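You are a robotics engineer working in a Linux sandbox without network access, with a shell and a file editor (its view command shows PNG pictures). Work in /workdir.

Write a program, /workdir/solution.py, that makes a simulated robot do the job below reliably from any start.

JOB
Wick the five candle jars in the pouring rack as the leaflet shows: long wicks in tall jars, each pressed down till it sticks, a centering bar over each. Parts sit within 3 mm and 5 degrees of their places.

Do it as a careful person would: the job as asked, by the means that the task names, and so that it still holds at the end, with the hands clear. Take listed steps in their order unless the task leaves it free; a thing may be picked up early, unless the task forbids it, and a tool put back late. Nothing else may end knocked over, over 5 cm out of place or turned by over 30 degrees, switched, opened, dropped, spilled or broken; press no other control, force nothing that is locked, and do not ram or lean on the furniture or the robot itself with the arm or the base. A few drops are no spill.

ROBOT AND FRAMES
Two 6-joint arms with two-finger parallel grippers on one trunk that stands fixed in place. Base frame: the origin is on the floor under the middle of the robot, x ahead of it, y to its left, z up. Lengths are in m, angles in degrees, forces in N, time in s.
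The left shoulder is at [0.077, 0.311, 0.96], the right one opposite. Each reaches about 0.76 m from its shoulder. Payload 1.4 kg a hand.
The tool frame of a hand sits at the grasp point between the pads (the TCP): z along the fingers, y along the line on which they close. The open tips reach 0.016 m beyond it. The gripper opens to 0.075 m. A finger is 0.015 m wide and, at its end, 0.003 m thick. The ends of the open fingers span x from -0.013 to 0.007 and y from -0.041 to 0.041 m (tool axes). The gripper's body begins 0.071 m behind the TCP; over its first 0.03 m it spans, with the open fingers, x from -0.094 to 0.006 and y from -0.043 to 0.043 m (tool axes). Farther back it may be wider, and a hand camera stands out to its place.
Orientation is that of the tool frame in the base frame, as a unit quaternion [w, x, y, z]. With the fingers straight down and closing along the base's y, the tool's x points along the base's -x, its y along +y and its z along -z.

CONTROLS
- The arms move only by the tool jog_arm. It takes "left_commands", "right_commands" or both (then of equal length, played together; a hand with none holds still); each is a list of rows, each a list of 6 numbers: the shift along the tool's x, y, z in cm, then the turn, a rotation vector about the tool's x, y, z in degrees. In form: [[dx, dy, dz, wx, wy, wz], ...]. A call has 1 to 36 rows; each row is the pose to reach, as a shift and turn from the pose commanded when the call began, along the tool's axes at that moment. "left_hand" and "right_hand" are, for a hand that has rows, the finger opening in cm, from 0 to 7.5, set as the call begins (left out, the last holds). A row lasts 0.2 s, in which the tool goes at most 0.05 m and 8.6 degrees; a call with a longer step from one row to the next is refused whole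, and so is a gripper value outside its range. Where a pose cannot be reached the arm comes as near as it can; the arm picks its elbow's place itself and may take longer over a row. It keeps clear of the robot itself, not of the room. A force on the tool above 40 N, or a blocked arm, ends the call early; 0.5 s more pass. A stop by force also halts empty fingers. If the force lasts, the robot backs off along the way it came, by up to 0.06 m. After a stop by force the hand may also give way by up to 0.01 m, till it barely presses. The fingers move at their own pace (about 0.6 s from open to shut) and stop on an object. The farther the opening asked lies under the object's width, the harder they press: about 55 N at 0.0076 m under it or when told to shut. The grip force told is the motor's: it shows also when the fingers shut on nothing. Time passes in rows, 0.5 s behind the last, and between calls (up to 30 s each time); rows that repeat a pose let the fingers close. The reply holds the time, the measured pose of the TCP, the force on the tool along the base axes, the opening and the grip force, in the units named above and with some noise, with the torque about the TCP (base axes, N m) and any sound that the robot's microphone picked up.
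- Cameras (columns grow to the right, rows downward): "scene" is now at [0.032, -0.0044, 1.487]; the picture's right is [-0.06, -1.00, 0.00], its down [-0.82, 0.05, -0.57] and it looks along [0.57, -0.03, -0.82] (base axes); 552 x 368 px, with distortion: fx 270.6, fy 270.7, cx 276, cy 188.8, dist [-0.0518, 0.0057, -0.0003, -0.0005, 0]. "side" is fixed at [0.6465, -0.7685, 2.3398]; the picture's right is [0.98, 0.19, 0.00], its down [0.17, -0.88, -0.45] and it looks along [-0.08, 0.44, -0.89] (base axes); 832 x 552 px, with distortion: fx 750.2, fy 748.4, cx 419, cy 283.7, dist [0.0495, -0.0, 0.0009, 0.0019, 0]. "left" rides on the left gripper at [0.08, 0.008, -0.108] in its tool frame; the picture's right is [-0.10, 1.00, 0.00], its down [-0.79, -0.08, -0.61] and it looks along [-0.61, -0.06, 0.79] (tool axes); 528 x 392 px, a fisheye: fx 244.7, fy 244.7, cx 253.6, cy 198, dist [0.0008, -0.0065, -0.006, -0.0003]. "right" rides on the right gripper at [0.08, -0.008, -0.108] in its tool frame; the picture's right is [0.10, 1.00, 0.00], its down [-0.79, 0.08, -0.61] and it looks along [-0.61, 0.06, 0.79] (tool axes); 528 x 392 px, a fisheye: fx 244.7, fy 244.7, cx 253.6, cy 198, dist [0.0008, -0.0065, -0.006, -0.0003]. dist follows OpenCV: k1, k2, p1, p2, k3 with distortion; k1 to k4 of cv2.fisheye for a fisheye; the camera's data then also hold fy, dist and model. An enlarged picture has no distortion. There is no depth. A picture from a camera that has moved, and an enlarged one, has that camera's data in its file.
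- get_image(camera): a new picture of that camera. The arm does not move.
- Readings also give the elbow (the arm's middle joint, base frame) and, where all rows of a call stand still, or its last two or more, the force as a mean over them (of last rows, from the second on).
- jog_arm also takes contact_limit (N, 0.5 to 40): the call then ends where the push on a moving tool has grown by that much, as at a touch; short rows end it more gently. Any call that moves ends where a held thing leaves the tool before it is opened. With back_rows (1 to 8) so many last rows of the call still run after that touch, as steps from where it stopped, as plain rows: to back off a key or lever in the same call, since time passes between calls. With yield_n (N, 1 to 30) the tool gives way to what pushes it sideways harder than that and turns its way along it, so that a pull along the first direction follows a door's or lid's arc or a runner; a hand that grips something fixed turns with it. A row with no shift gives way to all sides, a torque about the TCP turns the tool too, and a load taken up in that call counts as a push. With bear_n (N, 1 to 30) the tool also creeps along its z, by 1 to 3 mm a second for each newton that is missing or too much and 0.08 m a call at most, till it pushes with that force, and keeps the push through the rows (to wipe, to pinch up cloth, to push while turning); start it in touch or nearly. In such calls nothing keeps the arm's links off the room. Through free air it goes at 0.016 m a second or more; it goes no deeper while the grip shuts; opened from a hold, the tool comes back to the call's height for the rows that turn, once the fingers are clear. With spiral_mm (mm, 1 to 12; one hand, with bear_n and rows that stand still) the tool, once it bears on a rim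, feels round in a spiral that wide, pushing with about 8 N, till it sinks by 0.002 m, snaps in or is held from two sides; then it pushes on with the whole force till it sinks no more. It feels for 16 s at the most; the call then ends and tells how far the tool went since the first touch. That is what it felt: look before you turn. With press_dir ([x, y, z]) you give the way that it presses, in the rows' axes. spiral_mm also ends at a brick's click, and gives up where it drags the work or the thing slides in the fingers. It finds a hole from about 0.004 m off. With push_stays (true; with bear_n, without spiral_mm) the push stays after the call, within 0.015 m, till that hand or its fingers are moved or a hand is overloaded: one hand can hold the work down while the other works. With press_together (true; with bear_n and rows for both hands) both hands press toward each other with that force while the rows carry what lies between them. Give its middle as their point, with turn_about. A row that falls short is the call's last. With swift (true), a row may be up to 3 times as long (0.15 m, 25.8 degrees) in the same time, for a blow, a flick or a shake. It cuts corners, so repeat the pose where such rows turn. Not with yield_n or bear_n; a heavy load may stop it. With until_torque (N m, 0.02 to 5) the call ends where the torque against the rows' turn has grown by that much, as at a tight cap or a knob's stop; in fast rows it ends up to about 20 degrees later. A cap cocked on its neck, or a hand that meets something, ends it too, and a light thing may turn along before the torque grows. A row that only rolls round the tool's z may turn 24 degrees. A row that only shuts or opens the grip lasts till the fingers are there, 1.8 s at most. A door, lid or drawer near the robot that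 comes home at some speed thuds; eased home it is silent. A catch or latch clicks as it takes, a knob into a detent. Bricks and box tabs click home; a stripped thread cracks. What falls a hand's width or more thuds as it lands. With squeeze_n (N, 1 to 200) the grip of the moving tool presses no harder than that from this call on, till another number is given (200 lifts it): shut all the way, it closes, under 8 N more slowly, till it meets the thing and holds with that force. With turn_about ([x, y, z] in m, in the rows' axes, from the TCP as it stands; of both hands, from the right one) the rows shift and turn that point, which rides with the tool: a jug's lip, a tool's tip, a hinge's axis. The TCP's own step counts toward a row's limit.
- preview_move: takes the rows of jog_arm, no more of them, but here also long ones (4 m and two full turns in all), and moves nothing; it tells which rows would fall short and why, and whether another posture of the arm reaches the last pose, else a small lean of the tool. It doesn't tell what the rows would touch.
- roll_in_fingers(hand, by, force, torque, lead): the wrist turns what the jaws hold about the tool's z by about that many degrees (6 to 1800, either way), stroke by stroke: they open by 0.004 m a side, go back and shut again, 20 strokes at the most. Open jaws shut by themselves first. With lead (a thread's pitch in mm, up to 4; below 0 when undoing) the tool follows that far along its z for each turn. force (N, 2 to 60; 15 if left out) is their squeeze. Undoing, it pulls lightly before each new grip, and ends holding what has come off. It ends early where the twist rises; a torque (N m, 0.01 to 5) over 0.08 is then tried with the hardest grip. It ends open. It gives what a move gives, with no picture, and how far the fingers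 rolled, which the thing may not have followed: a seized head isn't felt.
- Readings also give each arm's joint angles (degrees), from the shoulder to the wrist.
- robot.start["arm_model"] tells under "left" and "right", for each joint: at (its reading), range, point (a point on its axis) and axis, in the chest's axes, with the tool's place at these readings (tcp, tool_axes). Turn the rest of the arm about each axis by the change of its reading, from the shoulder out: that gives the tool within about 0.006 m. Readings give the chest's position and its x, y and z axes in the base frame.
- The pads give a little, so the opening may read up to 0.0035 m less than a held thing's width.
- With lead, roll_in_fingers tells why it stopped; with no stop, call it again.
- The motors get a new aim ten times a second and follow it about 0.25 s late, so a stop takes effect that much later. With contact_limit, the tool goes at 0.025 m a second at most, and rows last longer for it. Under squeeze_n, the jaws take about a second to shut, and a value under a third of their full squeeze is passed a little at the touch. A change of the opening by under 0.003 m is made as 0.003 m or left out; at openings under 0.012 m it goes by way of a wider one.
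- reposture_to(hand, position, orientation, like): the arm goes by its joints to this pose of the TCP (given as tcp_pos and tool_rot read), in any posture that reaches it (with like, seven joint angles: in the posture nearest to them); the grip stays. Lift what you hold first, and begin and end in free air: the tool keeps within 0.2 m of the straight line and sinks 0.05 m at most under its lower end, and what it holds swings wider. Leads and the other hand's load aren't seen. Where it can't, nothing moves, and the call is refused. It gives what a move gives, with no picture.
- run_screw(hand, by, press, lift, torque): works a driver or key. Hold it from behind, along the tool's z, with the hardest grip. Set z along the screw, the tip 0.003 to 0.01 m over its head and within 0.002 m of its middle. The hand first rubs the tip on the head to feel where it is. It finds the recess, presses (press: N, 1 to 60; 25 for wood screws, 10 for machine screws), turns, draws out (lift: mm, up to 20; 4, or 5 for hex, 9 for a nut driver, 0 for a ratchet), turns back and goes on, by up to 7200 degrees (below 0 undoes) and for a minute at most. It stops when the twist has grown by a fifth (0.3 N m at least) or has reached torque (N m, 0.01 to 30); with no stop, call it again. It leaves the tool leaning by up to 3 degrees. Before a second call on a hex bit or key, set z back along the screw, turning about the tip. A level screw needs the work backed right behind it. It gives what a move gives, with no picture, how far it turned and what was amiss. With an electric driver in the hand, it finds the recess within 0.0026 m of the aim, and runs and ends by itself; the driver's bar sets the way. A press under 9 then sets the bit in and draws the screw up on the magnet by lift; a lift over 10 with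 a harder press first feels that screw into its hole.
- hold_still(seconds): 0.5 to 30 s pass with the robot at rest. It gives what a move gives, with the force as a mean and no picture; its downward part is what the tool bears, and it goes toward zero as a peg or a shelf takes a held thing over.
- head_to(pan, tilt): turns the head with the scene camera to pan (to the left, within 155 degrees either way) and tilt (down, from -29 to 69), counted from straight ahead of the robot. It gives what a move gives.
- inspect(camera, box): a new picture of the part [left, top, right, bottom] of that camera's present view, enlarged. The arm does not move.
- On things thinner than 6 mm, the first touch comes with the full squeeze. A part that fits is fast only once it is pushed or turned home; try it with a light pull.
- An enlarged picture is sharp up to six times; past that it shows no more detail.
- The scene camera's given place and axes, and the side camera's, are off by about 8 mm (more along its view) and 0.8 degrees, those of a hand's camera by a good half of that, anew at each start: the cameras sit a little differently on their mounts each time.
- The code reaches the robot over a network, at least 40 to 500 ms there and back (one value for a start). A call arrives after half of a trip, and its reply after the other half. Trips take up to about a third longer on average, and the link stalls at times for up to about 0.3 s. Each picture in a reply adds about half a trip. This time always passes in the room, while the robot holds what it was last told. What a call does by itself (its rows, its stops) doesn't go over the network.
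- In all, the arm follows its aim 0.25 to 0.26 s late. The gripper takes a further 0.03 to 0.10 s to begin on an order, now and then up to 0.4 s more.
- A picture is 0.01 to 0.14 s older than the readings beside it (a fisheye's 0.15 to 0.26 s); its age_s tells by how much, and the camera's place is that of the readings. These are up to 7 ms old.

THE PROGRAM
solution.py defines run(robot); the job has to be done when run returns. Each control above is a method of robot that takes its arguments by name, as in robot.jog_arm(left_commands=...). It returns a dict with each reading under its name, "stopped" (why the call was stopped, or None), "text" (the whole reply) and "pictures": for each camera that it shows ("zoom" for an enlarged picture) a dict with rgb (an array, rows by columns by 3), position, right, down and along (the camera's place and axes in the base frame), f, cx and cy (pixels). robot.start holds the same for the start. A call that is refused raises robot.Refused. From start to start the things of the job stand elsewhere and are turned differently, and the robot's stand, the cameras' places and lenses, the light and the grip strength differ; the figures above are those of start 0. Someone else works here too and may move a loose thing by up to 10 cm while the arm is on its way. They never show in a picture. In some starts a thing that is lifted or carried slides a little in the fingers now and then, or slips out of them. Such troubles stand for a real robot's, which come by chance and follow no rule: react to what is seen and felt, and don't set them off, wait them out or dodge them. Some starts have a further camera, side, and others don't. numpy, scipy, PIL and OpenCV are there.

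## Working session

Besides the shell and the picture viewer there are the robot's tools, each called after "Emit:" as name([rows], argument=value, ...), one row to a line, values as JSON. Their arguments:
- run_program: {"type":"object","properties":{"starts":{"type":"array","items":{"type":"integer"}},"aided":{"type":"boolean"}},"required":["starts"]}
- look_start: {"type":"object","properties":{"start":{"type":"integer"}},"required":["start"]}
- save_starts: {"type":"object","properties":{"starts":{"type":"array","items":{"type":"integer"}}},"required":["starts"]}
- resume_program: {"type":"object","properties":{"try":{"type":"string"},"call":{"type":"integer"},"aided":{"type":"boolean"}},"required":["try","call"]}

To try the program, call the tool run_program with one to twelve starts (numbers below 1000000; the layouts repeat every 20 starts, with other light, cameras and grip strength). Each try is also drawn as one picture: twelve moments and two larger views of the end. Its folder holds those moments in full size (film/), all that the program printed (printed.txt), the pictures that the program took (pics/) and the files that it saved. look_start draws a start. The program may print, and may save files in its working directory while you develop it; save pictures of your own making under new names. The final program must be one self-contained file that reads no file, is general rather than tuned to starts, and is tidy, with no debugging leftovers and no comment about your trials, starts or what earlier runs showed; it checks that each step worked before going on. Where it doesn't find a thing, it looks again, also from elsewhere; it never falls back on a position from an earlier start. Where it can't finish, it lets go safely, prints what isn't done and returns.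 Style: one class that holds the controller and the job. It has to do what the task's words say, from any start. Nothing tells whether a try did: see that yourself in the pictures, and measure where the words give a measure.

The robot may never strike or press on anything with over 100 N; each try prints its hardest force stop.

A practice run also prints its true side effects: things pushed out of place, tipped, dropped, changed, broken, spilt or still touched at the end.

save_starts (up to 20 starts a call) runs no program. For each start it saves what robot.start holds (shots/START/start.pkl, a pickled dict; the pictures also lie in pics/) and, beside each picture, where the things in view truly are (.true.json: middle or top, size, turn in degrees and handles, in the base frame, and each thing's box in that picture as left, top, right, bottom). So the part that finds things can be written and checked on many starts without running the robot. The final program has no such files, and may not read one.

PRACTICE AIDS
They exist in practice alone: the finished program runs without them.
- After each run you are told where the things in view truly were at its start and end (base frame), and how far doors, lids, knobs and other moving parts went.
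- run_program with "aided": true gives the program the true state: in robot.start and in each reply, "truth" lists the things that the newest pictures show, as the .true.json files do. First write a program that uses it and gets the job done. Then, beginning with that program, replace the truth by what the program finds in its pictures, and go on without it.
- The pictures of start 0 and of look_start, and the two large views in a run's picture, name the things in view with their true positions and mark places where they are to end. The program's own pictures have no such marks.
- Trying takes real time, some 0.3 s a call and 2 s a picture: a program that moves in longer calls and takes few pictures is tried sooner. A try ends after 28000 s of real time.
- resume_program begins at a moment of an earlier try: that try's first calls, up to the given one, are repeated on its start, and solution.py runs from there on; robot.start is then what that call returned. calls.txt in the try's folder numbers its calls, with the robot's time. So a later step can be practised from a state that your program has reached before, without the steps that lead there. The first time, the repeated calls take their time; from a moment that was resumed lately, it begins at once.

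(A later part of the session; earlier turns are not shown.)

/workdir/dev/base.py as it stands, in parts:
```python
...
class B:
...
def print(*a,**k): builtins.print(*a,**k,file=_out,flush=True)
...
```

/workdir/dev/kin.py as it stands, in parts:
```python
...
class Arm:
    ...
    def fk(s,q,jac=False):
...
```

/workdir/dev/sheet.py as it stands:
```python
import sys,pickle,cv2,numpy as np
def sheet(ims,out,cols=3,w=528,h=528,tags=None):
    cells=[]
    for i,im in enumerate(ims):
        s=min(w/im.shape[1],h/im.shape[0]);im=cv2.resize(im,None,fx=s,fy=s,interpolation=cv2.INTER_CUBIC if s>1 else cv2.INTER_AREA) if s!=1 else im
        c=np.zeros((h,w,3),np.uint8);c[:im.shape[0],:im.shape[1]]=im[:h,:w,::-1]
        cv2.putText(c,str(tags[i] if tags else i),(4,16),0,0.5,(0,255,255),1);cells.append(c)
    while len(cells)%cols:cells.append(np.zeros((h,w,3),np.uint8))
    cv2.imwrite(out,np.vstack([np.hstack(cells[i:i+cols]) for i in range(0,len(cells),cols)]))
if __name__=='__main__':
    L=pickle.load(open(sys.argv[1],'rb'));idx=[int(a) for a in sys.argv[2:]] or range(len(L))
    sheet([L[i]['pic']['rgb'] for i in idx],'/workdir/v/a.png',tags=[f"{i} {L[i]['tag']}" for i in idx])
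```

Emit:
run_program(starts=[1,9,14], aided=true)

```text
start 1: the program ran to its end; ended at 201 s after 150 calls; force stops 0; side effects: none; picture: runs/005_start1/film.png
truly, at the start (base frame, m): pouring rack middle [0.545, -0.08, 0.76], turned -90.0 degrees; short candle jar middle [0.617, 0.286, 0.775], turned -36.0 degrees; centering bar middle [0.622, -0.356, 0.757], turned -56.0 degrees; tall candle jar middle [0.524, 0.351, 0.772], turned 29.0 degrees; centering bar middle [0.513, -0.324, 0.757], turned 37.0 degrees; short candle jar middle [0.484, 0.172, 0.774], turned 36.0 degrees; centering bar middle [0.462, -0.399, 0.757], turned 13.0 degrees; tall candle jar middle [0.364, 0.179, 0.783], turned -84.0 degrees; centering bar middle [0.366, -0.357, 0.756], turned -14.0 degrees; short candle jar middle [0.426, 0.331, 0.763], turned 20.0 degrees; centering bar middle [0.369, -0.207, 0.756], turned 146.0 degrees; short wick middle [0.405, 0.07, 0.787], turned -90.0 degrees; long wick middle [0.405, -0.095, 0.796], turned -90.0 degrees; short wick middle [0.405, 0.015, 0.787], turned -90.0 degrees; long wick middle [0.405, -0.15, 0.796], turned -90.0 degrees; short wick middle [0.405, -0.04, 0.787], turned -90.0 degrees
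truly, at the end (base frame, m): pouring rack middle [0.545, -0.08, 0.76], turned -90.0 degrees; short candle jar middle [0.617, 0.286, 0.775], turned -36.0 degrees; centering bar middle [0.622, -0.356, 0.757], turned -56.0 degrees; tall candle jar middle [0.524, 0.351, 0.772], turned 29.0 degrees; centering bar middle [0.513, -0.324, 0.757], turned 37.0 degrees; short candle jar middle [0.484, 0.172, 0.774], turned 36.0 degrees; centering bar middle [0.462, -0.399, 0.757], turned 13.0 degrees; tall candle jar middle [0.364, 0.179, 0.783], turned -84.0 degrees; centering bar middle [0.366, -0.357, 0.756], turned -14.0 degrees; short candle jar middle [0.426, 0.331, 0.763], turned 20.0 degrees; centering bar middle [0.369, -0.207, 0.756], turned 146.0 degrees; short wick middle [0.405, 0.07, 0.787], turned -90.0 degrees; long wick middle [0.405, -0.095, 0.796], turned -90.0 degrees; short wick middle [0.405, 0.015, 0.787], turned -90.0 degrees; long wick middle [0.405, -0.15, 0.796], turned -90.0 degrees; short wick middle [0.405, -0.04, 0.787], turned -90.0 degrees

start 9: the program ran to its end; ended at 173 s after 150 calls; force stops 0; side effects: none; picture: runs/005_start9/film.png
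truly, at the start (base frame, m): pouring rack middle [0.445, 0.02, 0.76], turned -90.0 degrees; short candle jar middle [0.46, 0.329, 0.774], turned 87.0 degrees; centering bar middle [0.534, -0.254, 0.757], turned 21.0 degrees; tall candle jar middle [0.379, 0.316, 0.783], turned -7.0 degrees; centering bar middle [0.441, -0.277, 0.757], turned -166.0 degrees; short candle jar middle [0.529, 0.183, 0.775], turned -77.0 degrees; centering bar middle [0.325, -0.264, 0.756], turned -96.0 degrees; tall candle jar middle [0.237, 0.047, 0.783], turned 153.0 degrees; centering bar middle [0.27, -0.291, 0.756], turned -87.0 degrees; short candle jar middle [0.429, 0.423, 0.769], turned 158.0 degrees; centering bar middle [0.282, -0.194, 0.756], turned -19.0 degrees; short wick middle [0.305, 0.17, 0.787], turned -90.0 degrees; long wick middle [0.305, 0.005, 0.796], turned -90.0 degrees; short wick middle [0.305, 0.115, 0.787], turned -90.0 degrees; long wick middle [0.305, -0.05, 0.796], turned -90.0 degrees; short wick middle [0.305, 0.06, 0.787], turned -90.0 degrees
truly, at the end (base frame, m): pouring rack middle [0.445, 0.02, 0.76], turned -90.0 degrees; short candle jar middle [0.46, 0.329, 0.774], turned 87.0 degrees; centering bar middle [0.534, -0.254, 0.757], turned 21.0 degrees; tall candle jar middle [0.379, 0.316, 0.783], turned -7.0 degrees; centering bar middle [0.441, -0.277, 0.757], turned -166.0 degrees; short candle jar middle [0.529, 0.183, 0.775], turned -77.0 degrees; centering bar middle [0.325, -0.264, 0.756], turned -96.0 degrees; tall candle jar middle [0.237, 0.047, 0.783], turned 153.0 degrees; centering bar middle [0.27, -0.291, 0.756], turned -87.0 degrees; short candle jar middle [0.429, 0.423, 0.769], turned 158.0 degrees; centering bar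 middle [0.282, -0.194, 0.756], turned -19.0 degrees; short wick middle [0.305, 0.17, 0.787], turned -90.0 degrees; long wick middle [0.305, 0.005, 0.796], turned -90.0 degrees; short wick middle [0.305, 0.115, 0.787], turned -90.0 degrees; long wick middle [0.305, -0.05, 0.796], turned -90.0 degrees; short wick middle [0.305, 0.06, 0.787], turned -90.0 degrees

start 14: the program ran to its end; ended at 194 s after 150 calls; force stops 0; side effects: none; picture: runs/005_start14/film.png
truly, at the start (base frame, m): pouring rack middle [0.513, 0.001, 0.76], turned 73.0 degrees; short candle jar middle [0.394, 0.449, 0.763], turned 92.0 degrees; centering bar middle [0.559, -0.244, 0.757], turned -88.0 degrees; tall candle jar middle [0.489, 0.452, 0.772], turned 41.0 degrees; centering bar middle [0.441, -0.301, 0.757], turned -170.0 degrees; short candle jar middle [0.292, 0.118, 0.774], turned -157.0 degrees; centering bar middle [0.299, -0.334, 0.756], turned -15.0 degrees; tall candle jar middle [0.554, 0.29, 0.784], turned 156.0 degrees; centering bar middle [0.581, -0.313, 0.757], turned -150.0 degrees; short candle jar middle [0.417, 0.372, 0.774], turned -104.0 degrees; centering bar middle [0.279, -0.253, 0.753], turned -148.0 degrees; short wick middle [0.355, 0.17, 0.787], turned -90.0 degrees; long wick middle [0.355, 0.005, 0.796], turned -90.0 degrees; short wick middle [0.355, 0.115, 0.787], turned -90.0 degrees; long wick middle [0.355, -0.05, 0.796], turned -90.0 degrees; short wick middle [0.355, 0.06, 0.787], turned -90.0 degrees
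truly, at the end (base frame, m): pouring rack middle [0.513, 0.001, 0.76], turned 73.0 degrees; short candle jar middle [0.394, 0.449, 0.763], turned 92.0 degrees; centering bar middle [0.559, -0.244, 0.757], turned -88.0 degrees; tall candle jar middle [0.489, 0.452, 0.772], turned 41.0 degrees; centering bar middle [0.441, -0.301, 0.757], turned -170.0 degrees; short candle jar middle [0.292, 0.118, 0.774], turned -157.0 degrees; centering bar middle [0.299, -0.334, 0.756], turned -15.0 degrees; tall candle jar middle [0.554, 0.29, 0.784], turned 156.0 degrees; centering bar middle [0.581, -0.313, 0.757], turned -150.0 degrees; short candle jar middle [0.417, 0.372, 0.774], turned -104.0 degrees; centering bar middle [0.279, -0.253, 0.753], turned -148.0 degrees; short wick middle [0.355, 0.17, 0.787], turned -90.0 degrees; long wick middle [0.355, 0.005, 0.796], turned -90.0 degrees; short wick middle [0.355, 0.115, 0.787], turned -90.0 degrees; long wick middle [0.355, -0.05, 0.796], turned -90.0 degrees; short wick middle [0.355, 0.06, 0.787], turned -90.0 degrees
```

```bash
cd /workdir; ls runs; cat runs/005*/out.txt|head; python3 dev/sheet.py runs/005*/log.pkl 0 1 2 3 4 6 8 10 12
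```

```text
002_start0
003_start0
004_start0
005_start1
005_start14
005_start9Traceback (most recent call last):
  File "/workdir/dev/sheet.py", line 11, in <module>
    L=pickle.load(open(sys.argv[1],'rb'));idx=[int(a) for a in sys.argv[2:]] or range(len(L))
                                               ~~~^^^
ValueError: invalid literal for int() with base 10: 'runs/005_start14/log.pkl'
```

View /workdir/v/a.png

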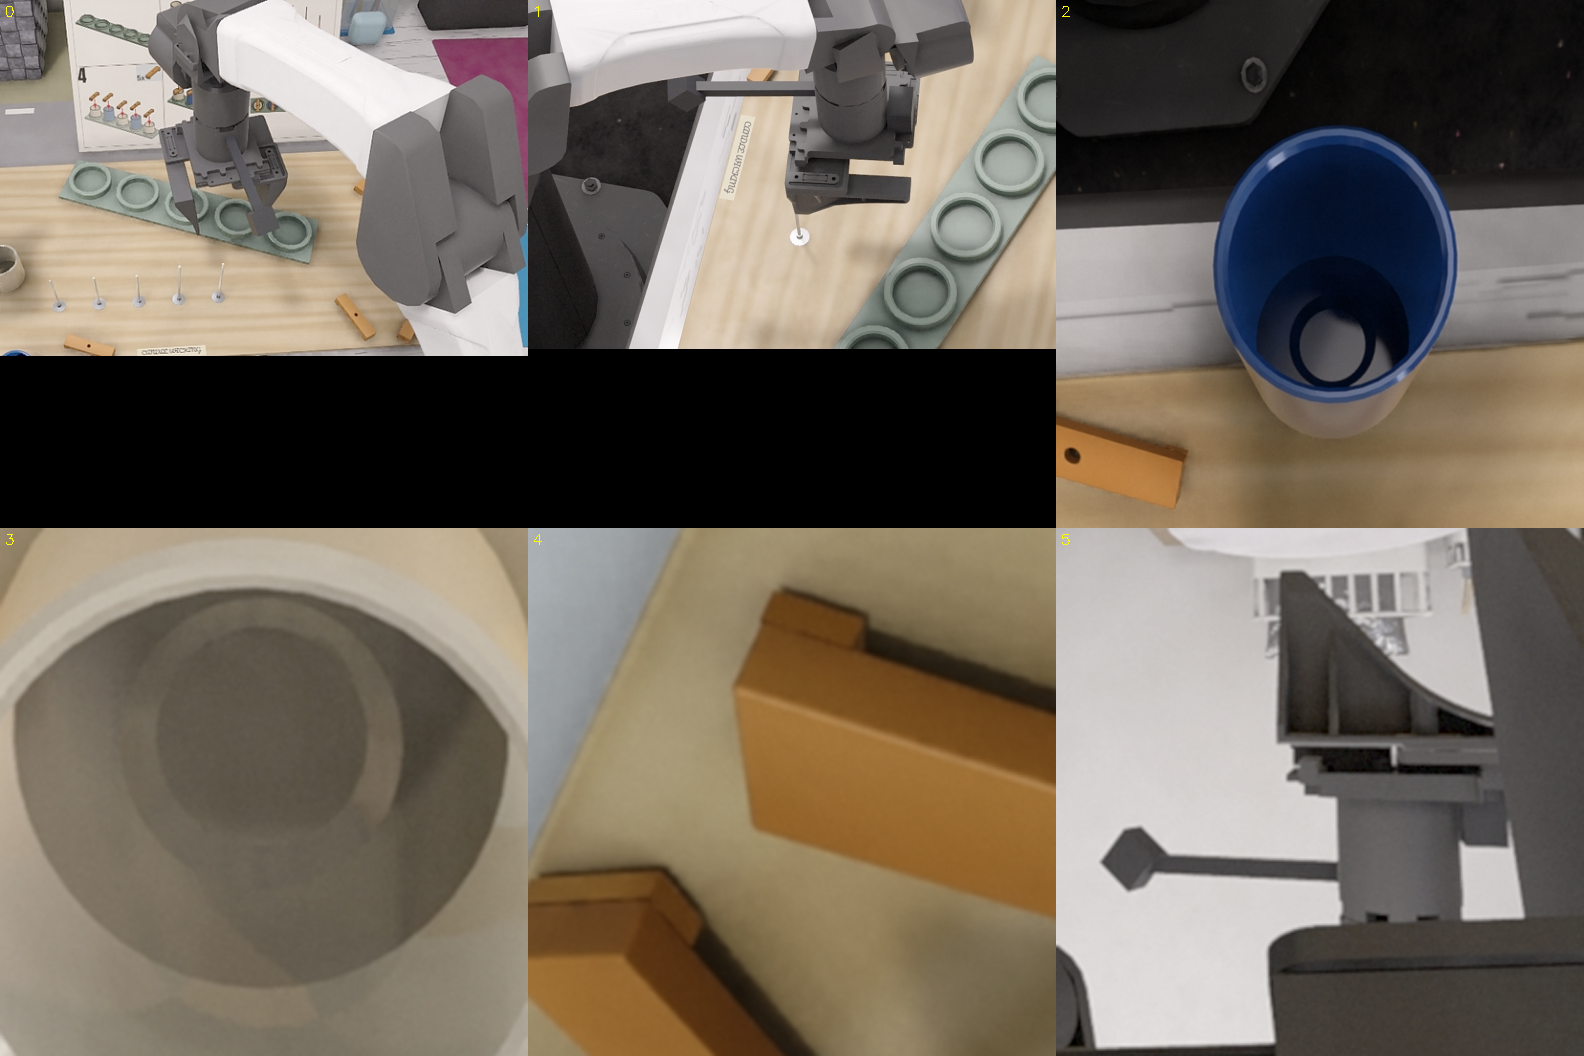

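```bash
cd /workdir; cat > dev/ed.py <<'E'
import numpy as np, cv2
from scipy.spatial.transform import Rotation as Rot
from types import SimpleNamespace as NS
np.set_printoptions(precision=4,suppress=True,linewidth=200)
def unit(v): return v/np.maximum(np.linalg.norm(v,axis=-1,keepdims=True),1e-12)
def frame(R=np.eye(3),p=(0,0,0)):
    T=np.eye(4);T[:3,:3]=R;T[:3,3]=p;return T
def tf(T,X): return X@T[:3,:3].T+T[:3,3]
def nudge(T,d): return frame(Rot.from_rotvec(d[3:]).as_matrix()@T[:3,:3],T[:3,3]+d[:3])
def camT(p): return frame(Rot.from_matrix(np.c_[p['right'],p['down'],p['along']]).as_matrix(),p['position'])
def view(p):
    im=cv2.GaussianBlur(np.log(p['rgb'].astype(np.float32)+15),(0,0),0.9)
    return NS(p=p,T=camT(p),im=im,shape=im.shape[:2])
def proj(v,X,T=None):
    T=v.T if T is None else T;p=v.p;x,y,z=((X-T[:3,3])@T[:3,:3]).T
    if p.get('model')=='fisheye':
        r=np.hypot(x,y);th=np.arctan2(r,z);k=p['dist'];d=th*(1+k[0]*th**2+k[1]*th**4+k[2]*th**6+k[3]*th**8)/np.maximum(r,1e-9)
    else:d=1/np.maximum(z,1e-3)
    return np.c_[p['cx']+p['f']*x*d,p['cy']+p['f']*y*d]
def circ(c,r,n=48,rho=0):
    a=(np.arange(n)+.5)*2*np.pi/n;u=np.c_[np.cos(a),np.sin(a),0*a];return np.c_[np.array(c)+r*u,np.c_[-u[:,1],u[:,0],0*a],np.full(n,rho)]
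def line(a,b,n=10,rho=0):
    a,b=np.array(a,float),np.array(b,float);f=(np.arange(n)+.5)/n;return np.c_[a+np.outer(f,b-a),np.tile(unit(b-a),(n,1)),np.full(n,rho)]
def sil(E,eye):
    C,t,rho=E[:,:3],E[:,3:6],E[:,6:7];d=C-eye;d=d-t*(d*t).sum(1,keepdims=True);L=np.linalg.norm(d,axis=1,keepdims=True);d=d/L
    s=np.clip(np.abs(rho)/L,0,.99);return C+rho*np.sqrt(1-s*s)*np.cross(t,d)-np.abs(rho)*s*d,t
def samp(im,u): return cv2.remap(im,u[...,0].astype(np.float32),u[...,1].astype(np.float32),cv2.INTER_LINEAR,borderMode=cv2.BORDER_REPLICATE)
def search(v,u,n,reach):
    s=np.arange(-reach-1,reach+1.01,.5);t=np.c_[-n[:,1],n[:,0]]
    P=sum(samp(v.im,u[:,None]+s[None,:,None]*n[:,None]+k*t[:,None]) for k in(-2,0,2))/3
    G=np.linalg.norm(P[:,2:]-P[:,:-2],axis=2);s=s[1:-1]
    pk=(G[:,1:-1]>=G[:,:-2])&(G[:,1:-1]>G[:,2:]);S=np.where(pk,np.minimum(G[:,1:-1],.15)**.5*np.exp(-.5*(s[1:-1]/reach*1.3)**2),0)
    i=S.argmax(1)+1;r=np.arange(len(u));a,b,c=G[r,i-1],G[r,i],G[r,i+1]
    return s[i]+.25*(a-c)/np.minimum(a-2*b+c,-1e-9),np.where(S.max(1)>0,b,0)
def draw(v,us,k=2,crop=None):
    im=cv2.resize(v.p['rgb'],None,fx=k,fy=k,interpolation=cv2.INTER_CUBIC)
    for u,col in us:
        for x in u:
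            if np.abs(x).max()<3000:cv2.circle(im,tuple(int(a) for a in np.round(((x+.5)*k-.5)*8)),8,col,-1,cv2.LINE_AA,3)
    return im
E
cat > dev/f1.py <<'E'
import sys,pickle;sys.path.insert(0,'dev')
from ed import *;from sheet import sheet
from scipy.optimize import least_squares
G=dict(pitch=.076,ro=.033,ri=.0265,h=.02,t=.008,fl=.008,L=.195,W=.039)
def rack(g,eye):
    E=[]
    for k in range(-2,3):
        c=np.array([k*g['pitch'],0,0])
        E+=[circ(c+[0,0,g['h']],g['ro'],40),circ(c+[0,0,g['h']],g['ri'],40),circ(c+[0,0,g['t']],g['ro'],40),circ(c+[0,0,g['fl']],g['ri'],40)]
    L,W,t=g['L'],g['W'],g['t'];P=[(-L,-W),(L,-W),(L,W),(-L,W)]
    for z in(t,0):
        for i in range(4):E.append(line((*P[i],z),(*P[(i+1)%4],z),8 if i%2 else 40))
    grp=np.concatenate([np.full(len(e),i%4 if i<20 else 4+(i>=24)) for i,e in enumerate(E)]);E=np.vstack(E)
    out=np.cross(E[:,3:6],[0,0,1]);f=(unit(eye-E[:,:3])*out).sum(1)
    ok=(grp<2)|((grp==2)&(f>.25)&(np.abs(E[:,4])<.75))|((grp==3)&(f<-.25))|((grp==4)&(f>-.5))|((grp==5)&(f>.2))
    return E,ok,grp
def green(v):
    a=v.im;return ((a[...,1]-a[...,0]>.06)&(a[...,1]-a[...,2]>-.02)&(a[...,1]>3.9))
def meas(v,T,g,reach):
    eye=tf(np.linalg.inv(T),v.T[:3,3]);E,ok,grp=rack(g,eye);X=tf(T,E[:,:3]);t=E[:,3:6]@T[:3,:3].T
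    u=proj(v,X);n=unit(proj(v,X+1e-4*t)-u)[:,::-1]*[1,-1]
    ok&=(u>3).all(1)&(u<np.array(v.shape[::-1])-4).all(1)
    ok&=samp(v.dark,u[None])[0]<.01
    d,s=search(v,u,n,reach);ok&=s>.025
    return np.where(ok)[0],u+d[:,None]*n,n,grp
def res(v,T,g,m):
    E=rack(g,np.zeros(3))[0];i=m[0];return ((proj(v,tf(T,E[i,:3]))-m[1][i])*m[2][i]).sum(1)
def coarse(v,T,g):
    rng=np.random.default_rng(0);gm=green(v).astype(np.float32);
    xs,ys=np.meshgrid(np.linspace(-.23,.23,47),np.linspace(-.06,.06,13));X=np.c_[xs.ravel(),ys.ravel(),np.full(xs.size,.012)];w=np.where((abs(X[:,0])<.195)&(abs(X[:,1])<.039),1,-1.)
    sc=(gm-.5)*(v.dark<.5);c=v.T[:3,3]
    def mk(d):
        R=Rot.from_rotvec(d[3:]).as_matrix();return frame(R@T[:3,:3],R@(T[:3,3]-c)+c+d[:3])
    def f(d):
        u=proj(v,tf(mk(d),X));return (cv2.remap(sc.astype(np.float32),u[None,:,0].astype(np.float32),u[None,:,1].astype(np.float32),1)[0]*w).sum()
    mu=np.zeros(6);C=np.diag([.006]*3+[.05]*3)**2
    for it in range(7):
        D=rng.multivariate_normal(mu,C,150);s=np.array([f(d)-.5*((d[:3]/.006)**2).sum() for d in D]);e=D[np.argsort(-s)[:25]];mu=e.mean(0);C=.8*np.cov(e.T)+.2*C
    return mk(mu)
def fit(v,T,g,reaches=(8,6,4,3,2,2)):
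    for r in reaches:
        m=meas(v,T,g,r);o=least_squares(lambda d:res(v,nudge(T,d),g,m),np.zeros(6),loss='cauchy',f_scale=r/4,max_nfev=6);T=nudge(T,o.x)
    return T,m,o
def prep(p):
    v=view(p);v.dark=cv2.dilate((v.im.max(2)<4.15).astype(np.uint8),np.ones((7,7),np.uint8)).astype(np.float32);return v
if __name__=='__main__':
    V=[]
    for run in('005_start1','005_start9','005_start14'):
        L=pickle.load(open(f'runs/{run}/log.pkl','rb'));rk=[t for t in pickle.load(open(f'runs/{run}/start.pkl','rb'))['truth'] if 'rack' in t['name']][0]
        T0=frame(Rot.from_euler('z',rk['yaw'],degrees=True).as_matrix(),[*rk['centre'][:2],.7503])
        for l in L:
            if l['tag']!='calz':continue
            v=prep(l['pic']);T,m,o=fit(v,coarse(v,T0,G),G);V.append(NS(v=v,T=T,T0=T0,l=l,run=run,m=m,r=np.median(abs(o.fun))))
    keys=list(G)
    for it in range(4):
        good=sorted(V,key=lambda a:a.r/a.v.p['f']**.5)[:40];H=0;b=0;ks=[k for k in keys if k!='L']
        for a in good:
            r0=res(a.v,a.T,G,a.m);Jg=np.array([(res(a.v,a.T,{**G,k:G[k]+1e-5},a.m)-r0)/1e-5 for k in ks]).T;Jp=np.array([(res(a.v,nudge(a.T,1e-5*e),G,a.m)-r0)/1e-5 for e in np.eye(6)]).T
            w=1/np.sqrt(1+(r0/.7)**2);Jg*=w[:,None];Jp*=w[:,None];Jg-=Jp@np.linalg.lstsq(Jp,Jg,rcond=None)[0];H+=Jg.T@Jg;b+=Jg.T@(r0*w)
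        for k,d in zip(ks,-np.linalg.solve(H,b)):G[k]+=d
        for a in V:a.T,a.m,o=fit(a.v,a.T,G,(5,3,2));a.r=np.median(abs(o.fun))
        print({k:round(float(x)*1000,2) for k,x in G.items()},np.percentile([a.r for a in V],[10,50,80,95]))
    pickle.dump([dict(T=a.T,T0=a.T0,read=a.l['read'],h=a.l['h'],run=a.run,cam=a.v.T,r=a.r,n=len(a.m[0]),f=a.v.p['f']) for a in V],open('dev/cal.pkl','wb'))
    sheet([draw(a.v,[(proj(a.v,tf(a.T,rack(G,np.zeros(3))[0][a.m[0],:3])),(255,0,0))]) for a in V[::33]],'v/a.png',2,800,800)
E
time python3 dev/f1.py
```

```text
{'pitch': 76.18, 'ro': 32.79, 'ri': 26.23, 'h': 19.19, 't': 7.52, 'fl': 7.33, 'L': 195.0, 'W': 38.81} [0.433  0.5828 0.7004 0.8199]
{'pitch': 76.42, 'ro': 32.53, 'ri': 25.91, 'h': 18.24, 't': 6.95, 'fl': 6.53, 'L': 195.0, 'W': 38.59} [0.317  0.5169 0.6958 0.8281]
{'pitch': 76.62, 'ro': 32.38, 'ri': 25.58, 'h': 17.64, 't': 6.6, 'fl': 6.27, 'L': 195.0, 'W': 38.43} [0.2443 0.4652 0.6607 0.8252]
{'pitch': 76.72, 'ro': 32.3, 'ri': 25.33, 'h': 17.35, 't': 6.49, 'fl': 6.38, 'L': 195.0, 'W': 38.33} [0.2438 0.4288 0.6459 0.8029]
real	2m6.586s
user	2m5.920s
sys	0m0.788s
```

View /workdir/v/a.png

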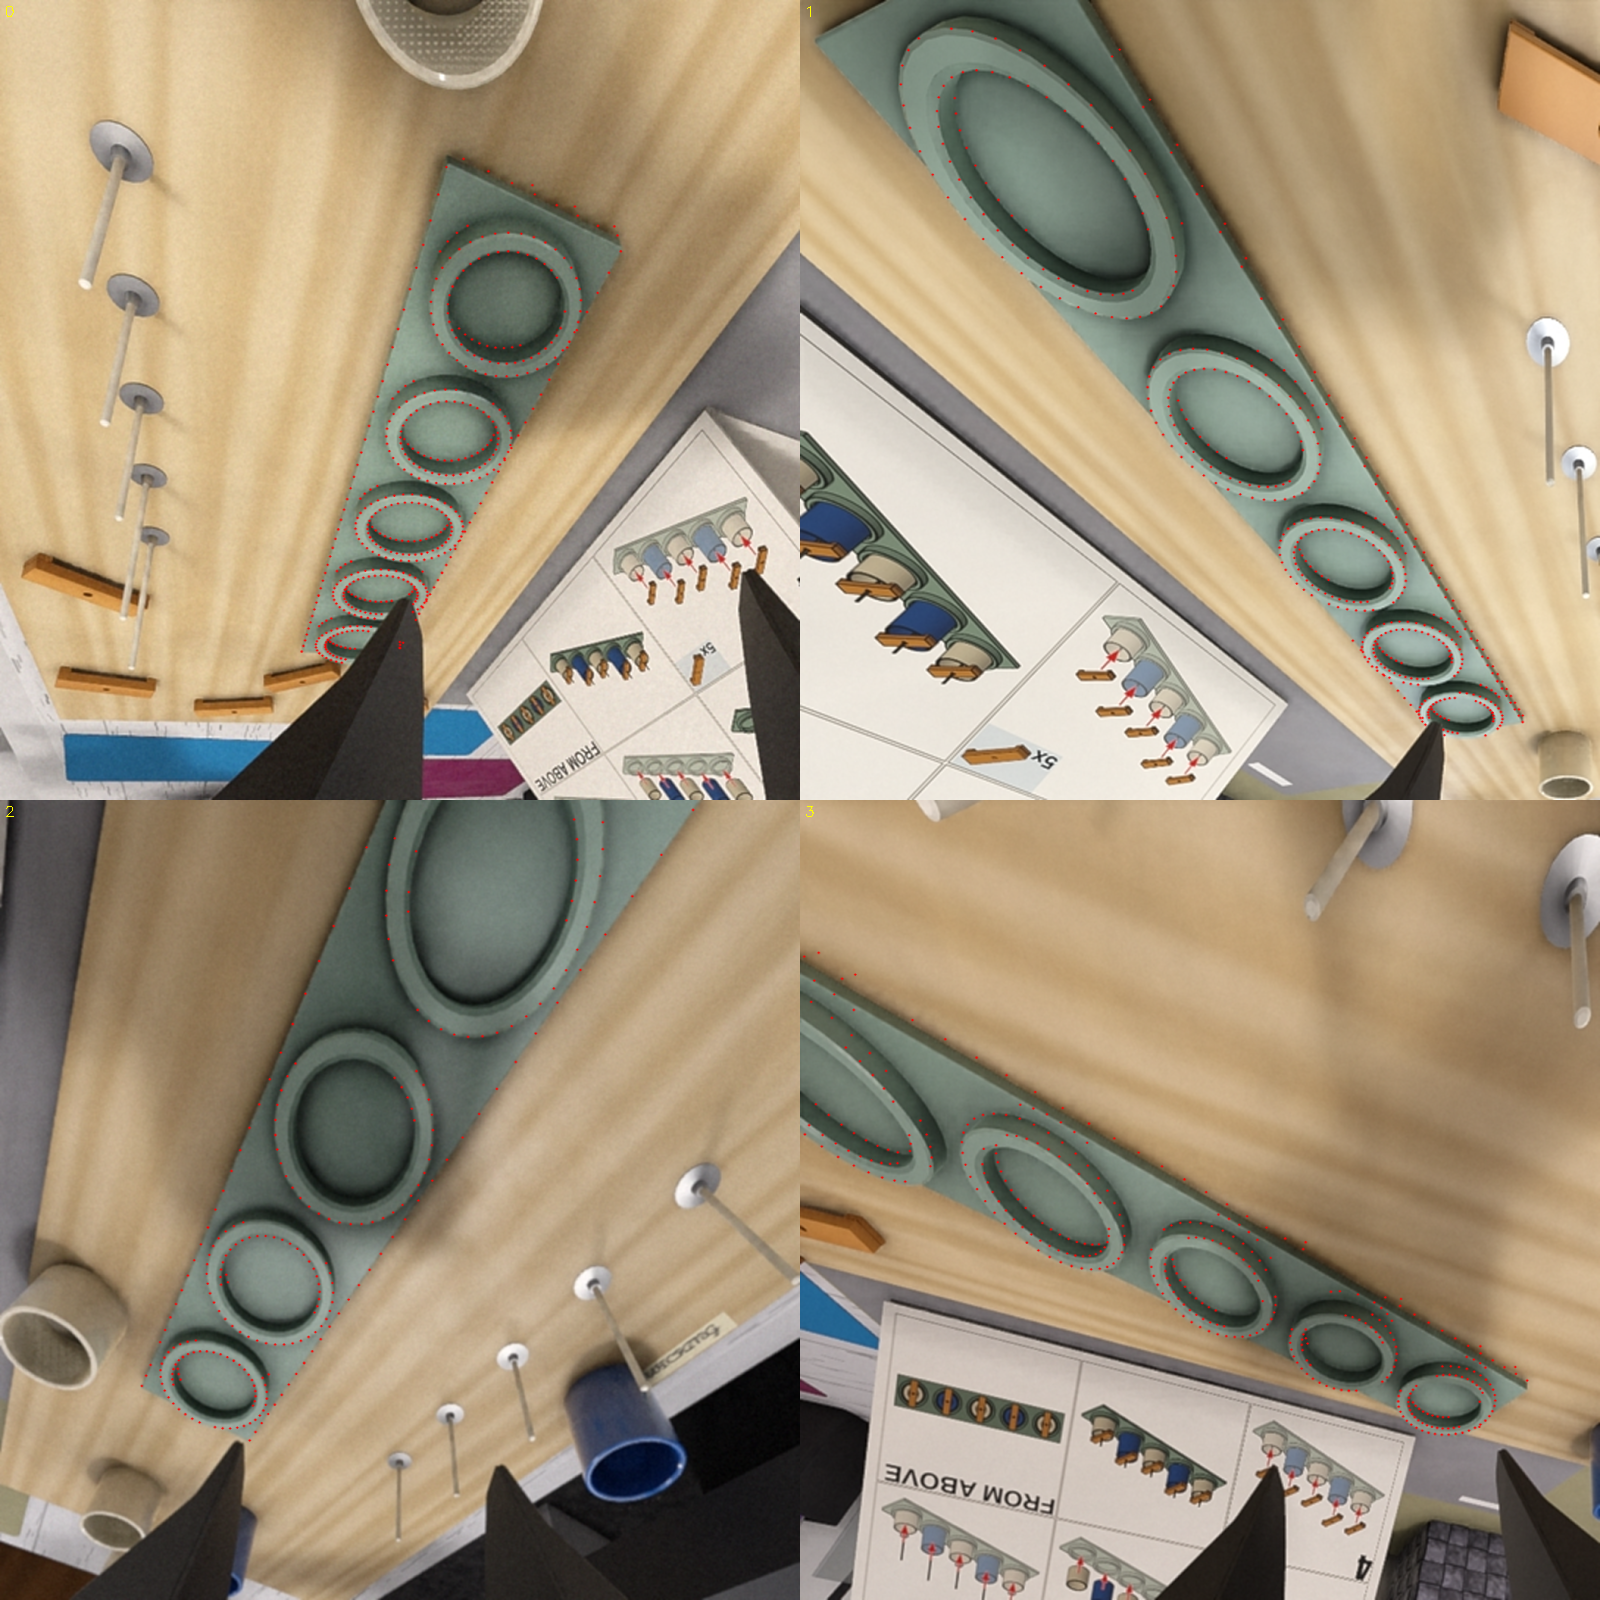

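```bash
cd /workdir; export OMP_NUM_THREADS=1 OPENBLAS_NUM_THREADS=1; sed -i "s/^G=dict.*/G=dict(pitch=.078,ro=.0328,ri=.0258,h=.02,hi=.0145,t=.006,fl=.006,L=.195,W=.039)/; s/circ(c+\[0,0,g\['h'\]\],g\['ri'\],40)/circ(c+[0,0,g['hi']],g['ri'],40)/; s/if k!='L'/if k!='pitch'/" dev/f1.py; time python3 dev/f1.py
```

```text
{'pitch': 78.0, 'ro': 32.75, 'ri': 25.79, 'h': 19.63, 'hi': 14.81, 't': 6.58, 'fl': 6.33, 'L': 195.05, 'W': 38.92} [0.3829 0.564  0.7843 0.8641]
{'pitch': 78.0, 'ro': 32.72, 'ri': 25.77, 'h': 19.0, 'hi': 15.32, 't': 6.91, 'fl': 6.46, 'L': 195.07, 'W': 38.87} [0.3001 0.4133 0.738  0.8522]
{'pitch': 78.0, 'ro': 32.71, 'ri': 25.67, 'h': 18.49, 'hi': 16.23, 't': 6.88, 'fl': 6.57, 'L': 194.95, 'W': 38.83} [0.2128 0.3059 0.7096 0.8572]
{'pitch': 78.0, 'ro': 32.72, 'ri': 25.49, 'h': 18.05, 'hi': 16.65, 't': 6.62, 'fl': 6.69, 'L': 194.84, 'W': 38.86} [0.1564 0.231  0.678  0.7983]
real	2m17.245s
user	2m14.628s
sys	0m0.773s
```

View /workdir/v/a.png

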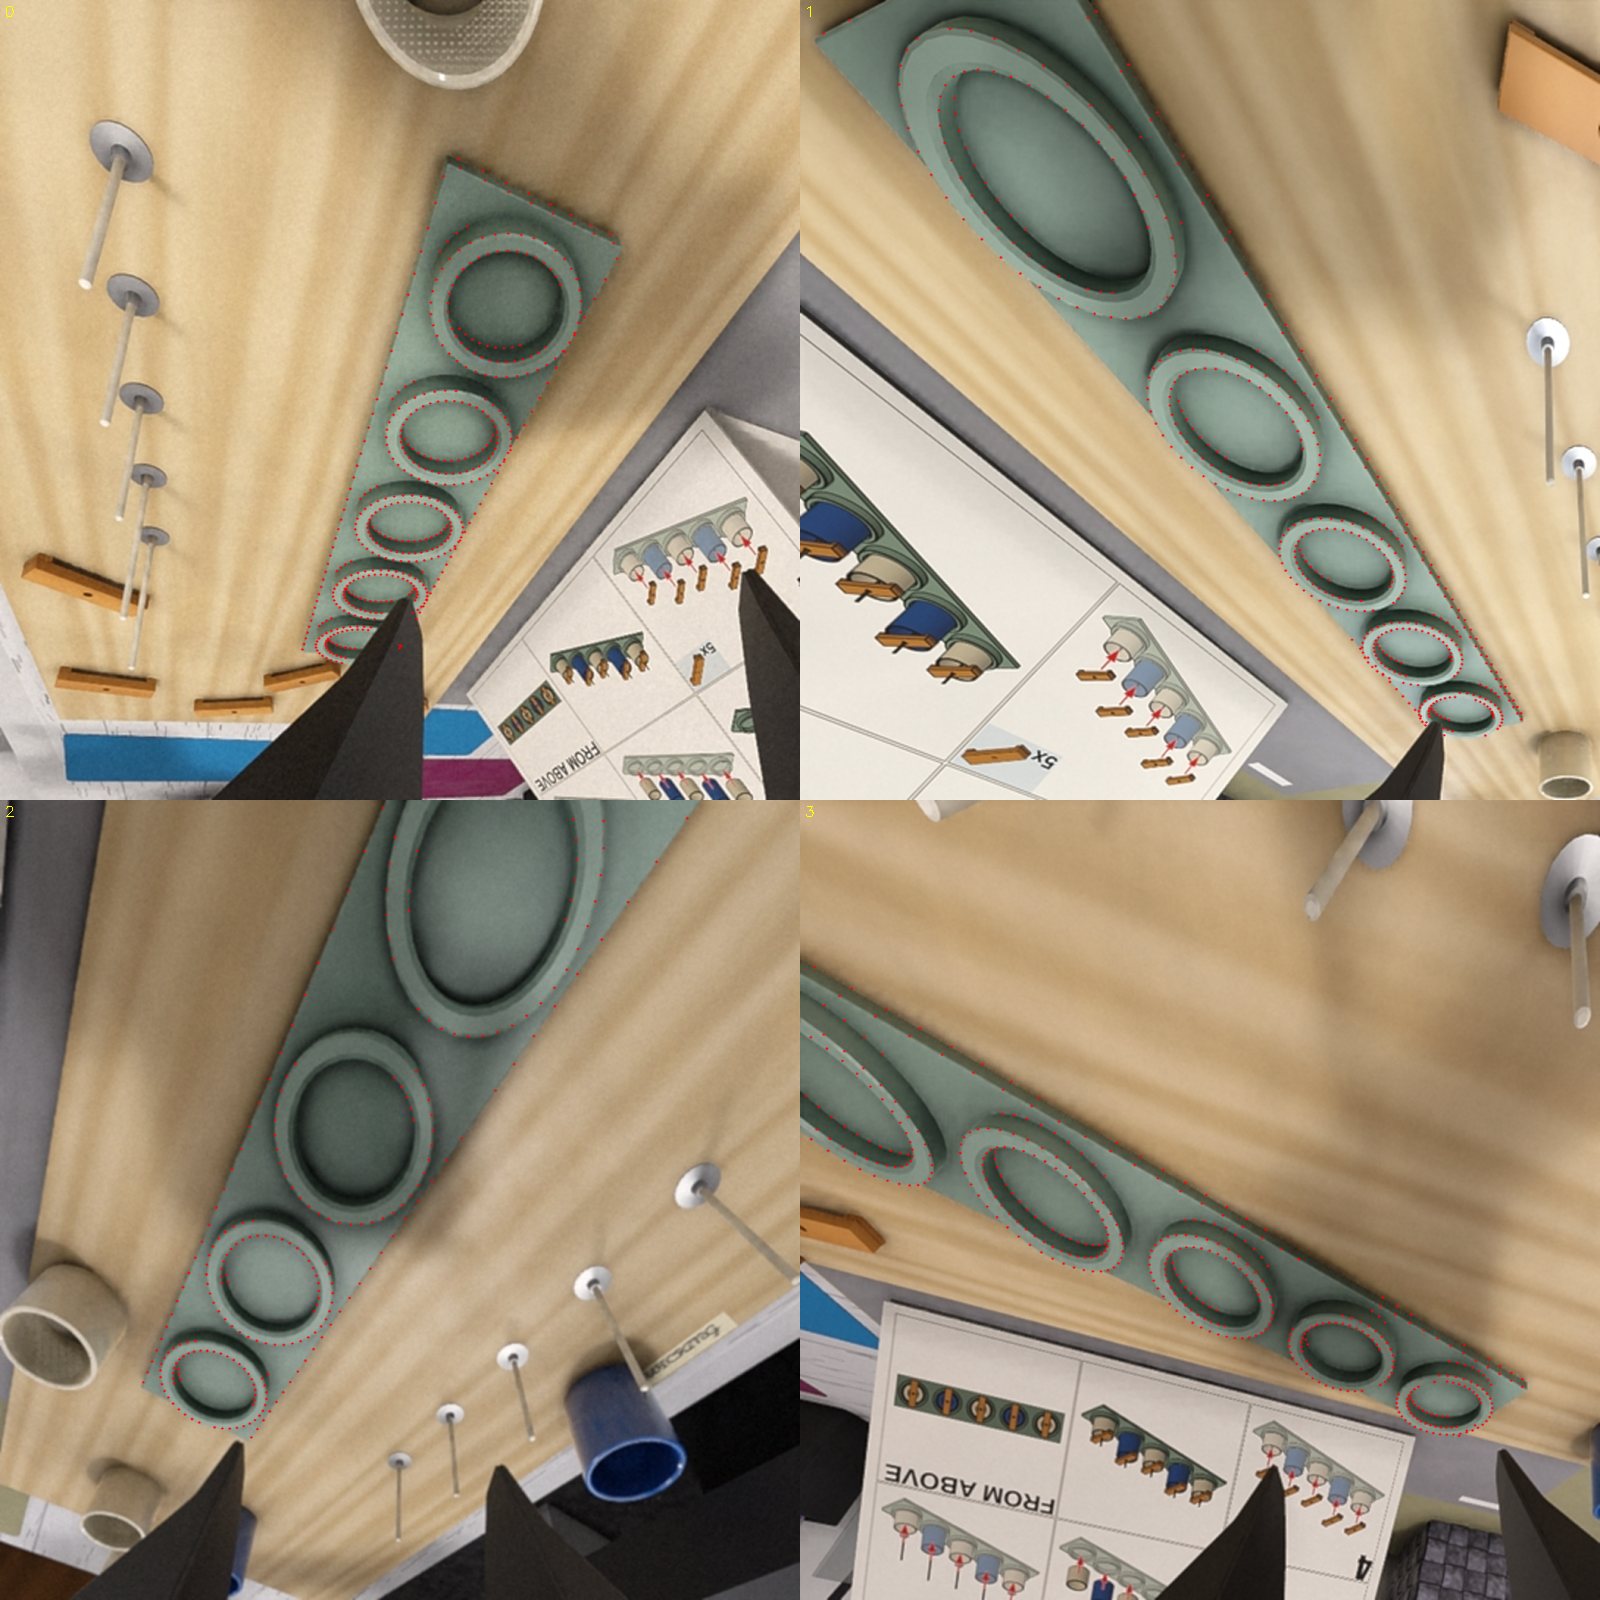

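```bash
cd /workdir; export OMP_NUM_THREADS=1 OPENBLAS_NUM_THREADS=1; sed -i "s/^G=dict.*/G=dict(pitch=.078,ro=.0327,ri=.0253,h=.0175,hi=.0175,t=.0063,fl=.0065,L=.195,W=.039)/; s/^def res(v,T,g,m):/import functools\n@functools.lru_cache(50)\ndef rk0(g): return rack(dict(g),np.zeros(3))[0]\ndef res(v,T,g,m):/; s/E=rack(g,np.zeros(3))\[0\];i=m/E=rk0(tuple(g.items()));i=m/; s/reaches=(8,6,4,3,2,2)/reaches=(14,10,8,6,4,3,2,2)/" dev/f1.py; time python3 dev/f1.py
cat > dev/f2.py <<'E'
import sys,pickle;sys.path.insert(0,'dev')
from ed import *;from kin import Arm,J
from scipy.optimize import least_squares
C=pickle.load(open('dev/cal.pkl','rb'))
def pose(r,side):
    w,x,y,z=r[side+'_tool_rot'];return frame(Rot.from_quat([x,y,z,w]).as_matrix(),r[side+'_tcp_pos'])
def dif(A,B): return np.r_[A[:3,3]-B[:3,3],Rot.from_matrix(A[:3,:3]@B[:3,:3].T).as_rotvec()]
sc=np.r_[[1000]*3,[57.3]*3]
if __name__=='__main__':
  for run in('005_start1','005_start9','005_start14'):
    st=pickle.load(open(f'runs/{run}/start.pkl','rb'))
    for h in('left','right'):
        arm=Arm(st,h);D=[c for c in C if c['run']==run and c['h']==h and c['r']<.33]
        print(run,h,len(D))
        for c in D[:9 if run=='005_start1' else 3]:
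            Tr=pose(c['read'],h);M=np.linalg.inv(Tr)@c['cam'];true=c['T0']@np.linalg.inv(c['T'])@c['cam']@np.linalg.inv(M)
            q=np.radians(c['read'][h+'_joint angles'])[J];F,Jm,_,_=arm.fk(q,True)
            print(np.round(np.degrees(q)),np.round(dif(true,Tr)*sc,1),np.round(np.degrees(np.linalg.solve(Jm,dif(true,Tr))),1),np.round(dif(F,Tr)*sc,1)[:3])
E
python3 dev/f2.py
```

```text
{'pitch': 78.0, 'ro': 32.76, 'ri': 25.39, 'h': 17.81, 'hi': 16.95, 't': 6.5, 'fl': 6.74, 'L': 194.82, 'W': 38.91} [0.1761 0.3583 0.5779 0.7317]
{'pitch': 78.0, 'ro': 32.78, 'ri': 25.44, 'h': 17.86, 'hi': 16.79, 't': 6.56, 'fl': 6.73, 'L': 194.79, 'W': 38.88} [0.1596 0.3691 0.5736 0.7098]
{'pitch': 78.0, 'ro': 32.8, 'ri': 25.46, 'h': 17.84, 'hi': 16.73, 't': 6.53, 'fl': 6.72, 'L': 194.8, 'W': 38.89} [0.1559 0.3749 0.5515 0.698 ]
{'pitch': 78.0, 'ro': 32.8, 'ri': 25.46, 'h': 17.84, 'hi': 16.72, 't': 6.53, 'fl': 6.72, 'L': 194.8, 'W': 38.89} [0.1587 0.3737 0.5493 0.6937]
005_start1 left 8
[ 20.  36.  62.  59.  80. -37.] [-4.2 -9.1  1.  -2.1 -2.5  0.8] [ 0.9 -4.1  7.2 -6.5 -0.4  2. ] [-0.  -0.1 -0.3]
[ 26.   6. 101.  58.  88. -20.] [ -3.4 -13.9  -0.6  -2.7  -2.3   0.7] [ 1.8 -2.3  3.  -4.  -0.7  2.7] [ 0.5 -0.3 -0.1]
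[ 26.  46.  49.  62.  82. -31.] [ -7.  -12.   -0.8  -2.3  -2.    0.5] [ 1.3 -5.1  9.9 -8.  -0.4  2.1] [ 0.   0.1 -0.4]
[ 21.  26.  92.  47.  75. -53.] [ -4.4 -11.6  -0.7  -2.   -2.8   0.7] [ 1.4 -3.1  5.3 -6.2 -0.3  2.4] [ 0.2  0.  -0.3]
[ 7. 26. 80. 80. 63. 61.] [ 0.4 -4.4 -3.1 -1.9 -3.2  1. ] [ 0.1 -3.2  5.4 -6.1 -1.6  1. ] [ 0.  -0.4 -0.1]
[ 21.  40.  48.  82.  63. -59.] [ -7.  -10.3  -1.2  -1.8  -2.6   0.8] [ 1.3 -6.9 12.5 -9.8 -0.3  2.4] [-0.2 -0.2 -0.3]
[ 49.  47.  41.  72.  82. -27.] [-10.3 -14.   -1.7  -2.9  -0.6   0.9] [ 1.5 -3.9  7.9 -7.  -0.5  2.8] [ 0.4  0.2 -0.3]
[ 31.  32.  65.  66.  78. -20.] [ -5.  -13.8  -0.1  -2.5  -1.8   0.6] [ 1.4 -2.9  5.  -5.5 -0.6  2.4] [ 0.5  0.2 -0.2]
005_start1 right 10
[20. 58. 32. 82. 86. 57.] [-3.3 -1.1 -6.1 -2.3  1.1  0. ] [ 0.6  2.  -2.8  2.6  1.9  0.3] [-0.  -0.5  0.4]
[ -5.  23.  95.  39.  62. -31.] [-3.1  0.2 -8.9 -1.5  2.4 -0.2] [ 0.7  1.5 -0.9  1.7  1.9  0.1] [0.3 0.  0. ]
[ 26.  51.  35.  71.  77. -23.] [-0.2 -7.  -8.1 -2.6  1.6 -0.2] [-0.2  3.4 -5.2  4.6  1.5 -0.6] [ 0.   0.  -0.1]
[ -3.  34.  73.  54.  65. -38.] [-2.9 -1.2 -7.2 -1.7  2.4  0. ] [ 0.5  1.8 -2.   2.6  1.9 -0.2] [-0.1  0.4 -0.3]
[  6.  22.  91.  64.  60. -76.] [ 0.4 -4.9 -5.7 -2.4  2.1  0.5] [ 0.2  2.4 -2.5  2.6  2.1 -0.5] [ 0.5 -0.1  0.1]
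[ 18.  14.  93.  60.  65. -50.] [ 0.6 -6.8 -6.6 -2.5  1.7  0.2] [-0.2  2.  -1.6  2.4  1.7 -0.9] [ 0.2  0.1 -0.2]
[ 32.  36.  62.  65. 124.  72.] [ 1.  -1.5 -5.7 -2.4  0.9  0. ] [ 0.3  2.2 -2.4  2.1  1.5 -0.2] [ 0.2 -0.8 -0. ]
[16. 32. 72. 57. 84.  2.] [-3.4 -2.2 -5.4 -2.1  1.6  0.1] [ 0.4  1.3 -1.2  2.   1.6 -0.2] [-0.2  0.  -0.4]
[  3.  34.  68.  59.  86. -34.] [-3.2 -1.7 -4.9 -1.8  2.2 -0. ] [ 0.4  1.7 -2.   2.6  1.7 -0.1] [ 0.2 -0.4 -0.2]
005_start9 left 13
[ 31.  41.  56.  79.  68. -77.] [ 8.2  9.1 -4.8  3.1 -1.3 -5. ] [-0.3  2.8 -3.9  3.8  2.9 -6. ] [0.  0.3 0.1]
[45. 42. 53. 68. 91. 40.] [-5.7  7.7 -5.6  4.5 -0.6 -4.8] [ 1.   1.3 -1.6  3.   2.4 -4.7] [-0.2 -0.3 -0.1]
[ 6. 18. 94. 78. 76. 32.] [-8.4 -1.7  2.2  1.3  0.5 -5.9] [ 2.1  0.4 -1.1  2.3  1.9 -3.7] [ 0.7  0.1 -0.1]
005_start9 right 15
[ 46.  51.  42.  80.  76. -70.] [10.9 -1.9  0.3 -2.4 -2.4  2. ] [ 0.1  3.3 -6.1  3.4  3.2 -2.4] [-0.2  0.1 -0.3]
[ 41.  32.  75.  72.  78. -23.] [ 9.8 -7.6  0.3 -2.5 -1.9  2.4] [-0.2  1.1 -2.   1.7  3.1 -2.7] [ 0.4 -0.1  0.1]
[ 50.  38.  66.  79.  94. -17.] [ 9.4 -5.   4.3 -2.3 -1.8  2.6] [-0.   0.9 -2.1  1.6  3.  -2.5] [ 0.3 -0.1  0.2]
005_start14 left 6
[ 12.  24.  82.  51.  80. -37.] [-1.6  1.5  2.7 -1.7 -3.4 -1.3] [-0.7 -3.9  5.9 -5.4 -1.6 -1.4] [-0.1 -0.  -0.2]
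[ 19.  35.  63.  80.  93. -18.] [-2.1 -2.  -1.8 -2.5 -2.8 -0.9] [-0.2 -4.6  7.3 -6.2 -1.5 -1. ] [ 0.3 -0.1  0. ]
[ 18.  30.  76.  51.  82. -31.] [-2.2  0.1  2.1 -1.9 -3.1 -1.3] [-0.4 -4.   6.5 -5.8 -1.5 -1.2] [0.1 0.2 0. ]
005_start14 right 11
[  7. -11. 134.  23.  73. -32.] [-4.1  6.2  4.4  0.2 -2.2  0. ] [ 1.5 -2.9  2.3 -2.   0.9  1.3] [-0.3 -0.2 -0. ]
[ 22.  18.  97.  49.  74. -21.] [-3.5  9.   2.   0.7 -2.1  0.2] [ 1.5 -2.1  2.6 -3.1  0.5  1.3] [-0.3 -0.4 -0.4]
[ 11.  35.  62.  63.  82. -26.] [-3.2  8.7  2.5  0.3 -2.1  0.3] [ 1.2 -3.   4.6 -3.8  0.3  0.8] [ 0.2 -0.1  0.4]
real	0m45.409s
user	0m43.117s
sys	0m0.812s
```

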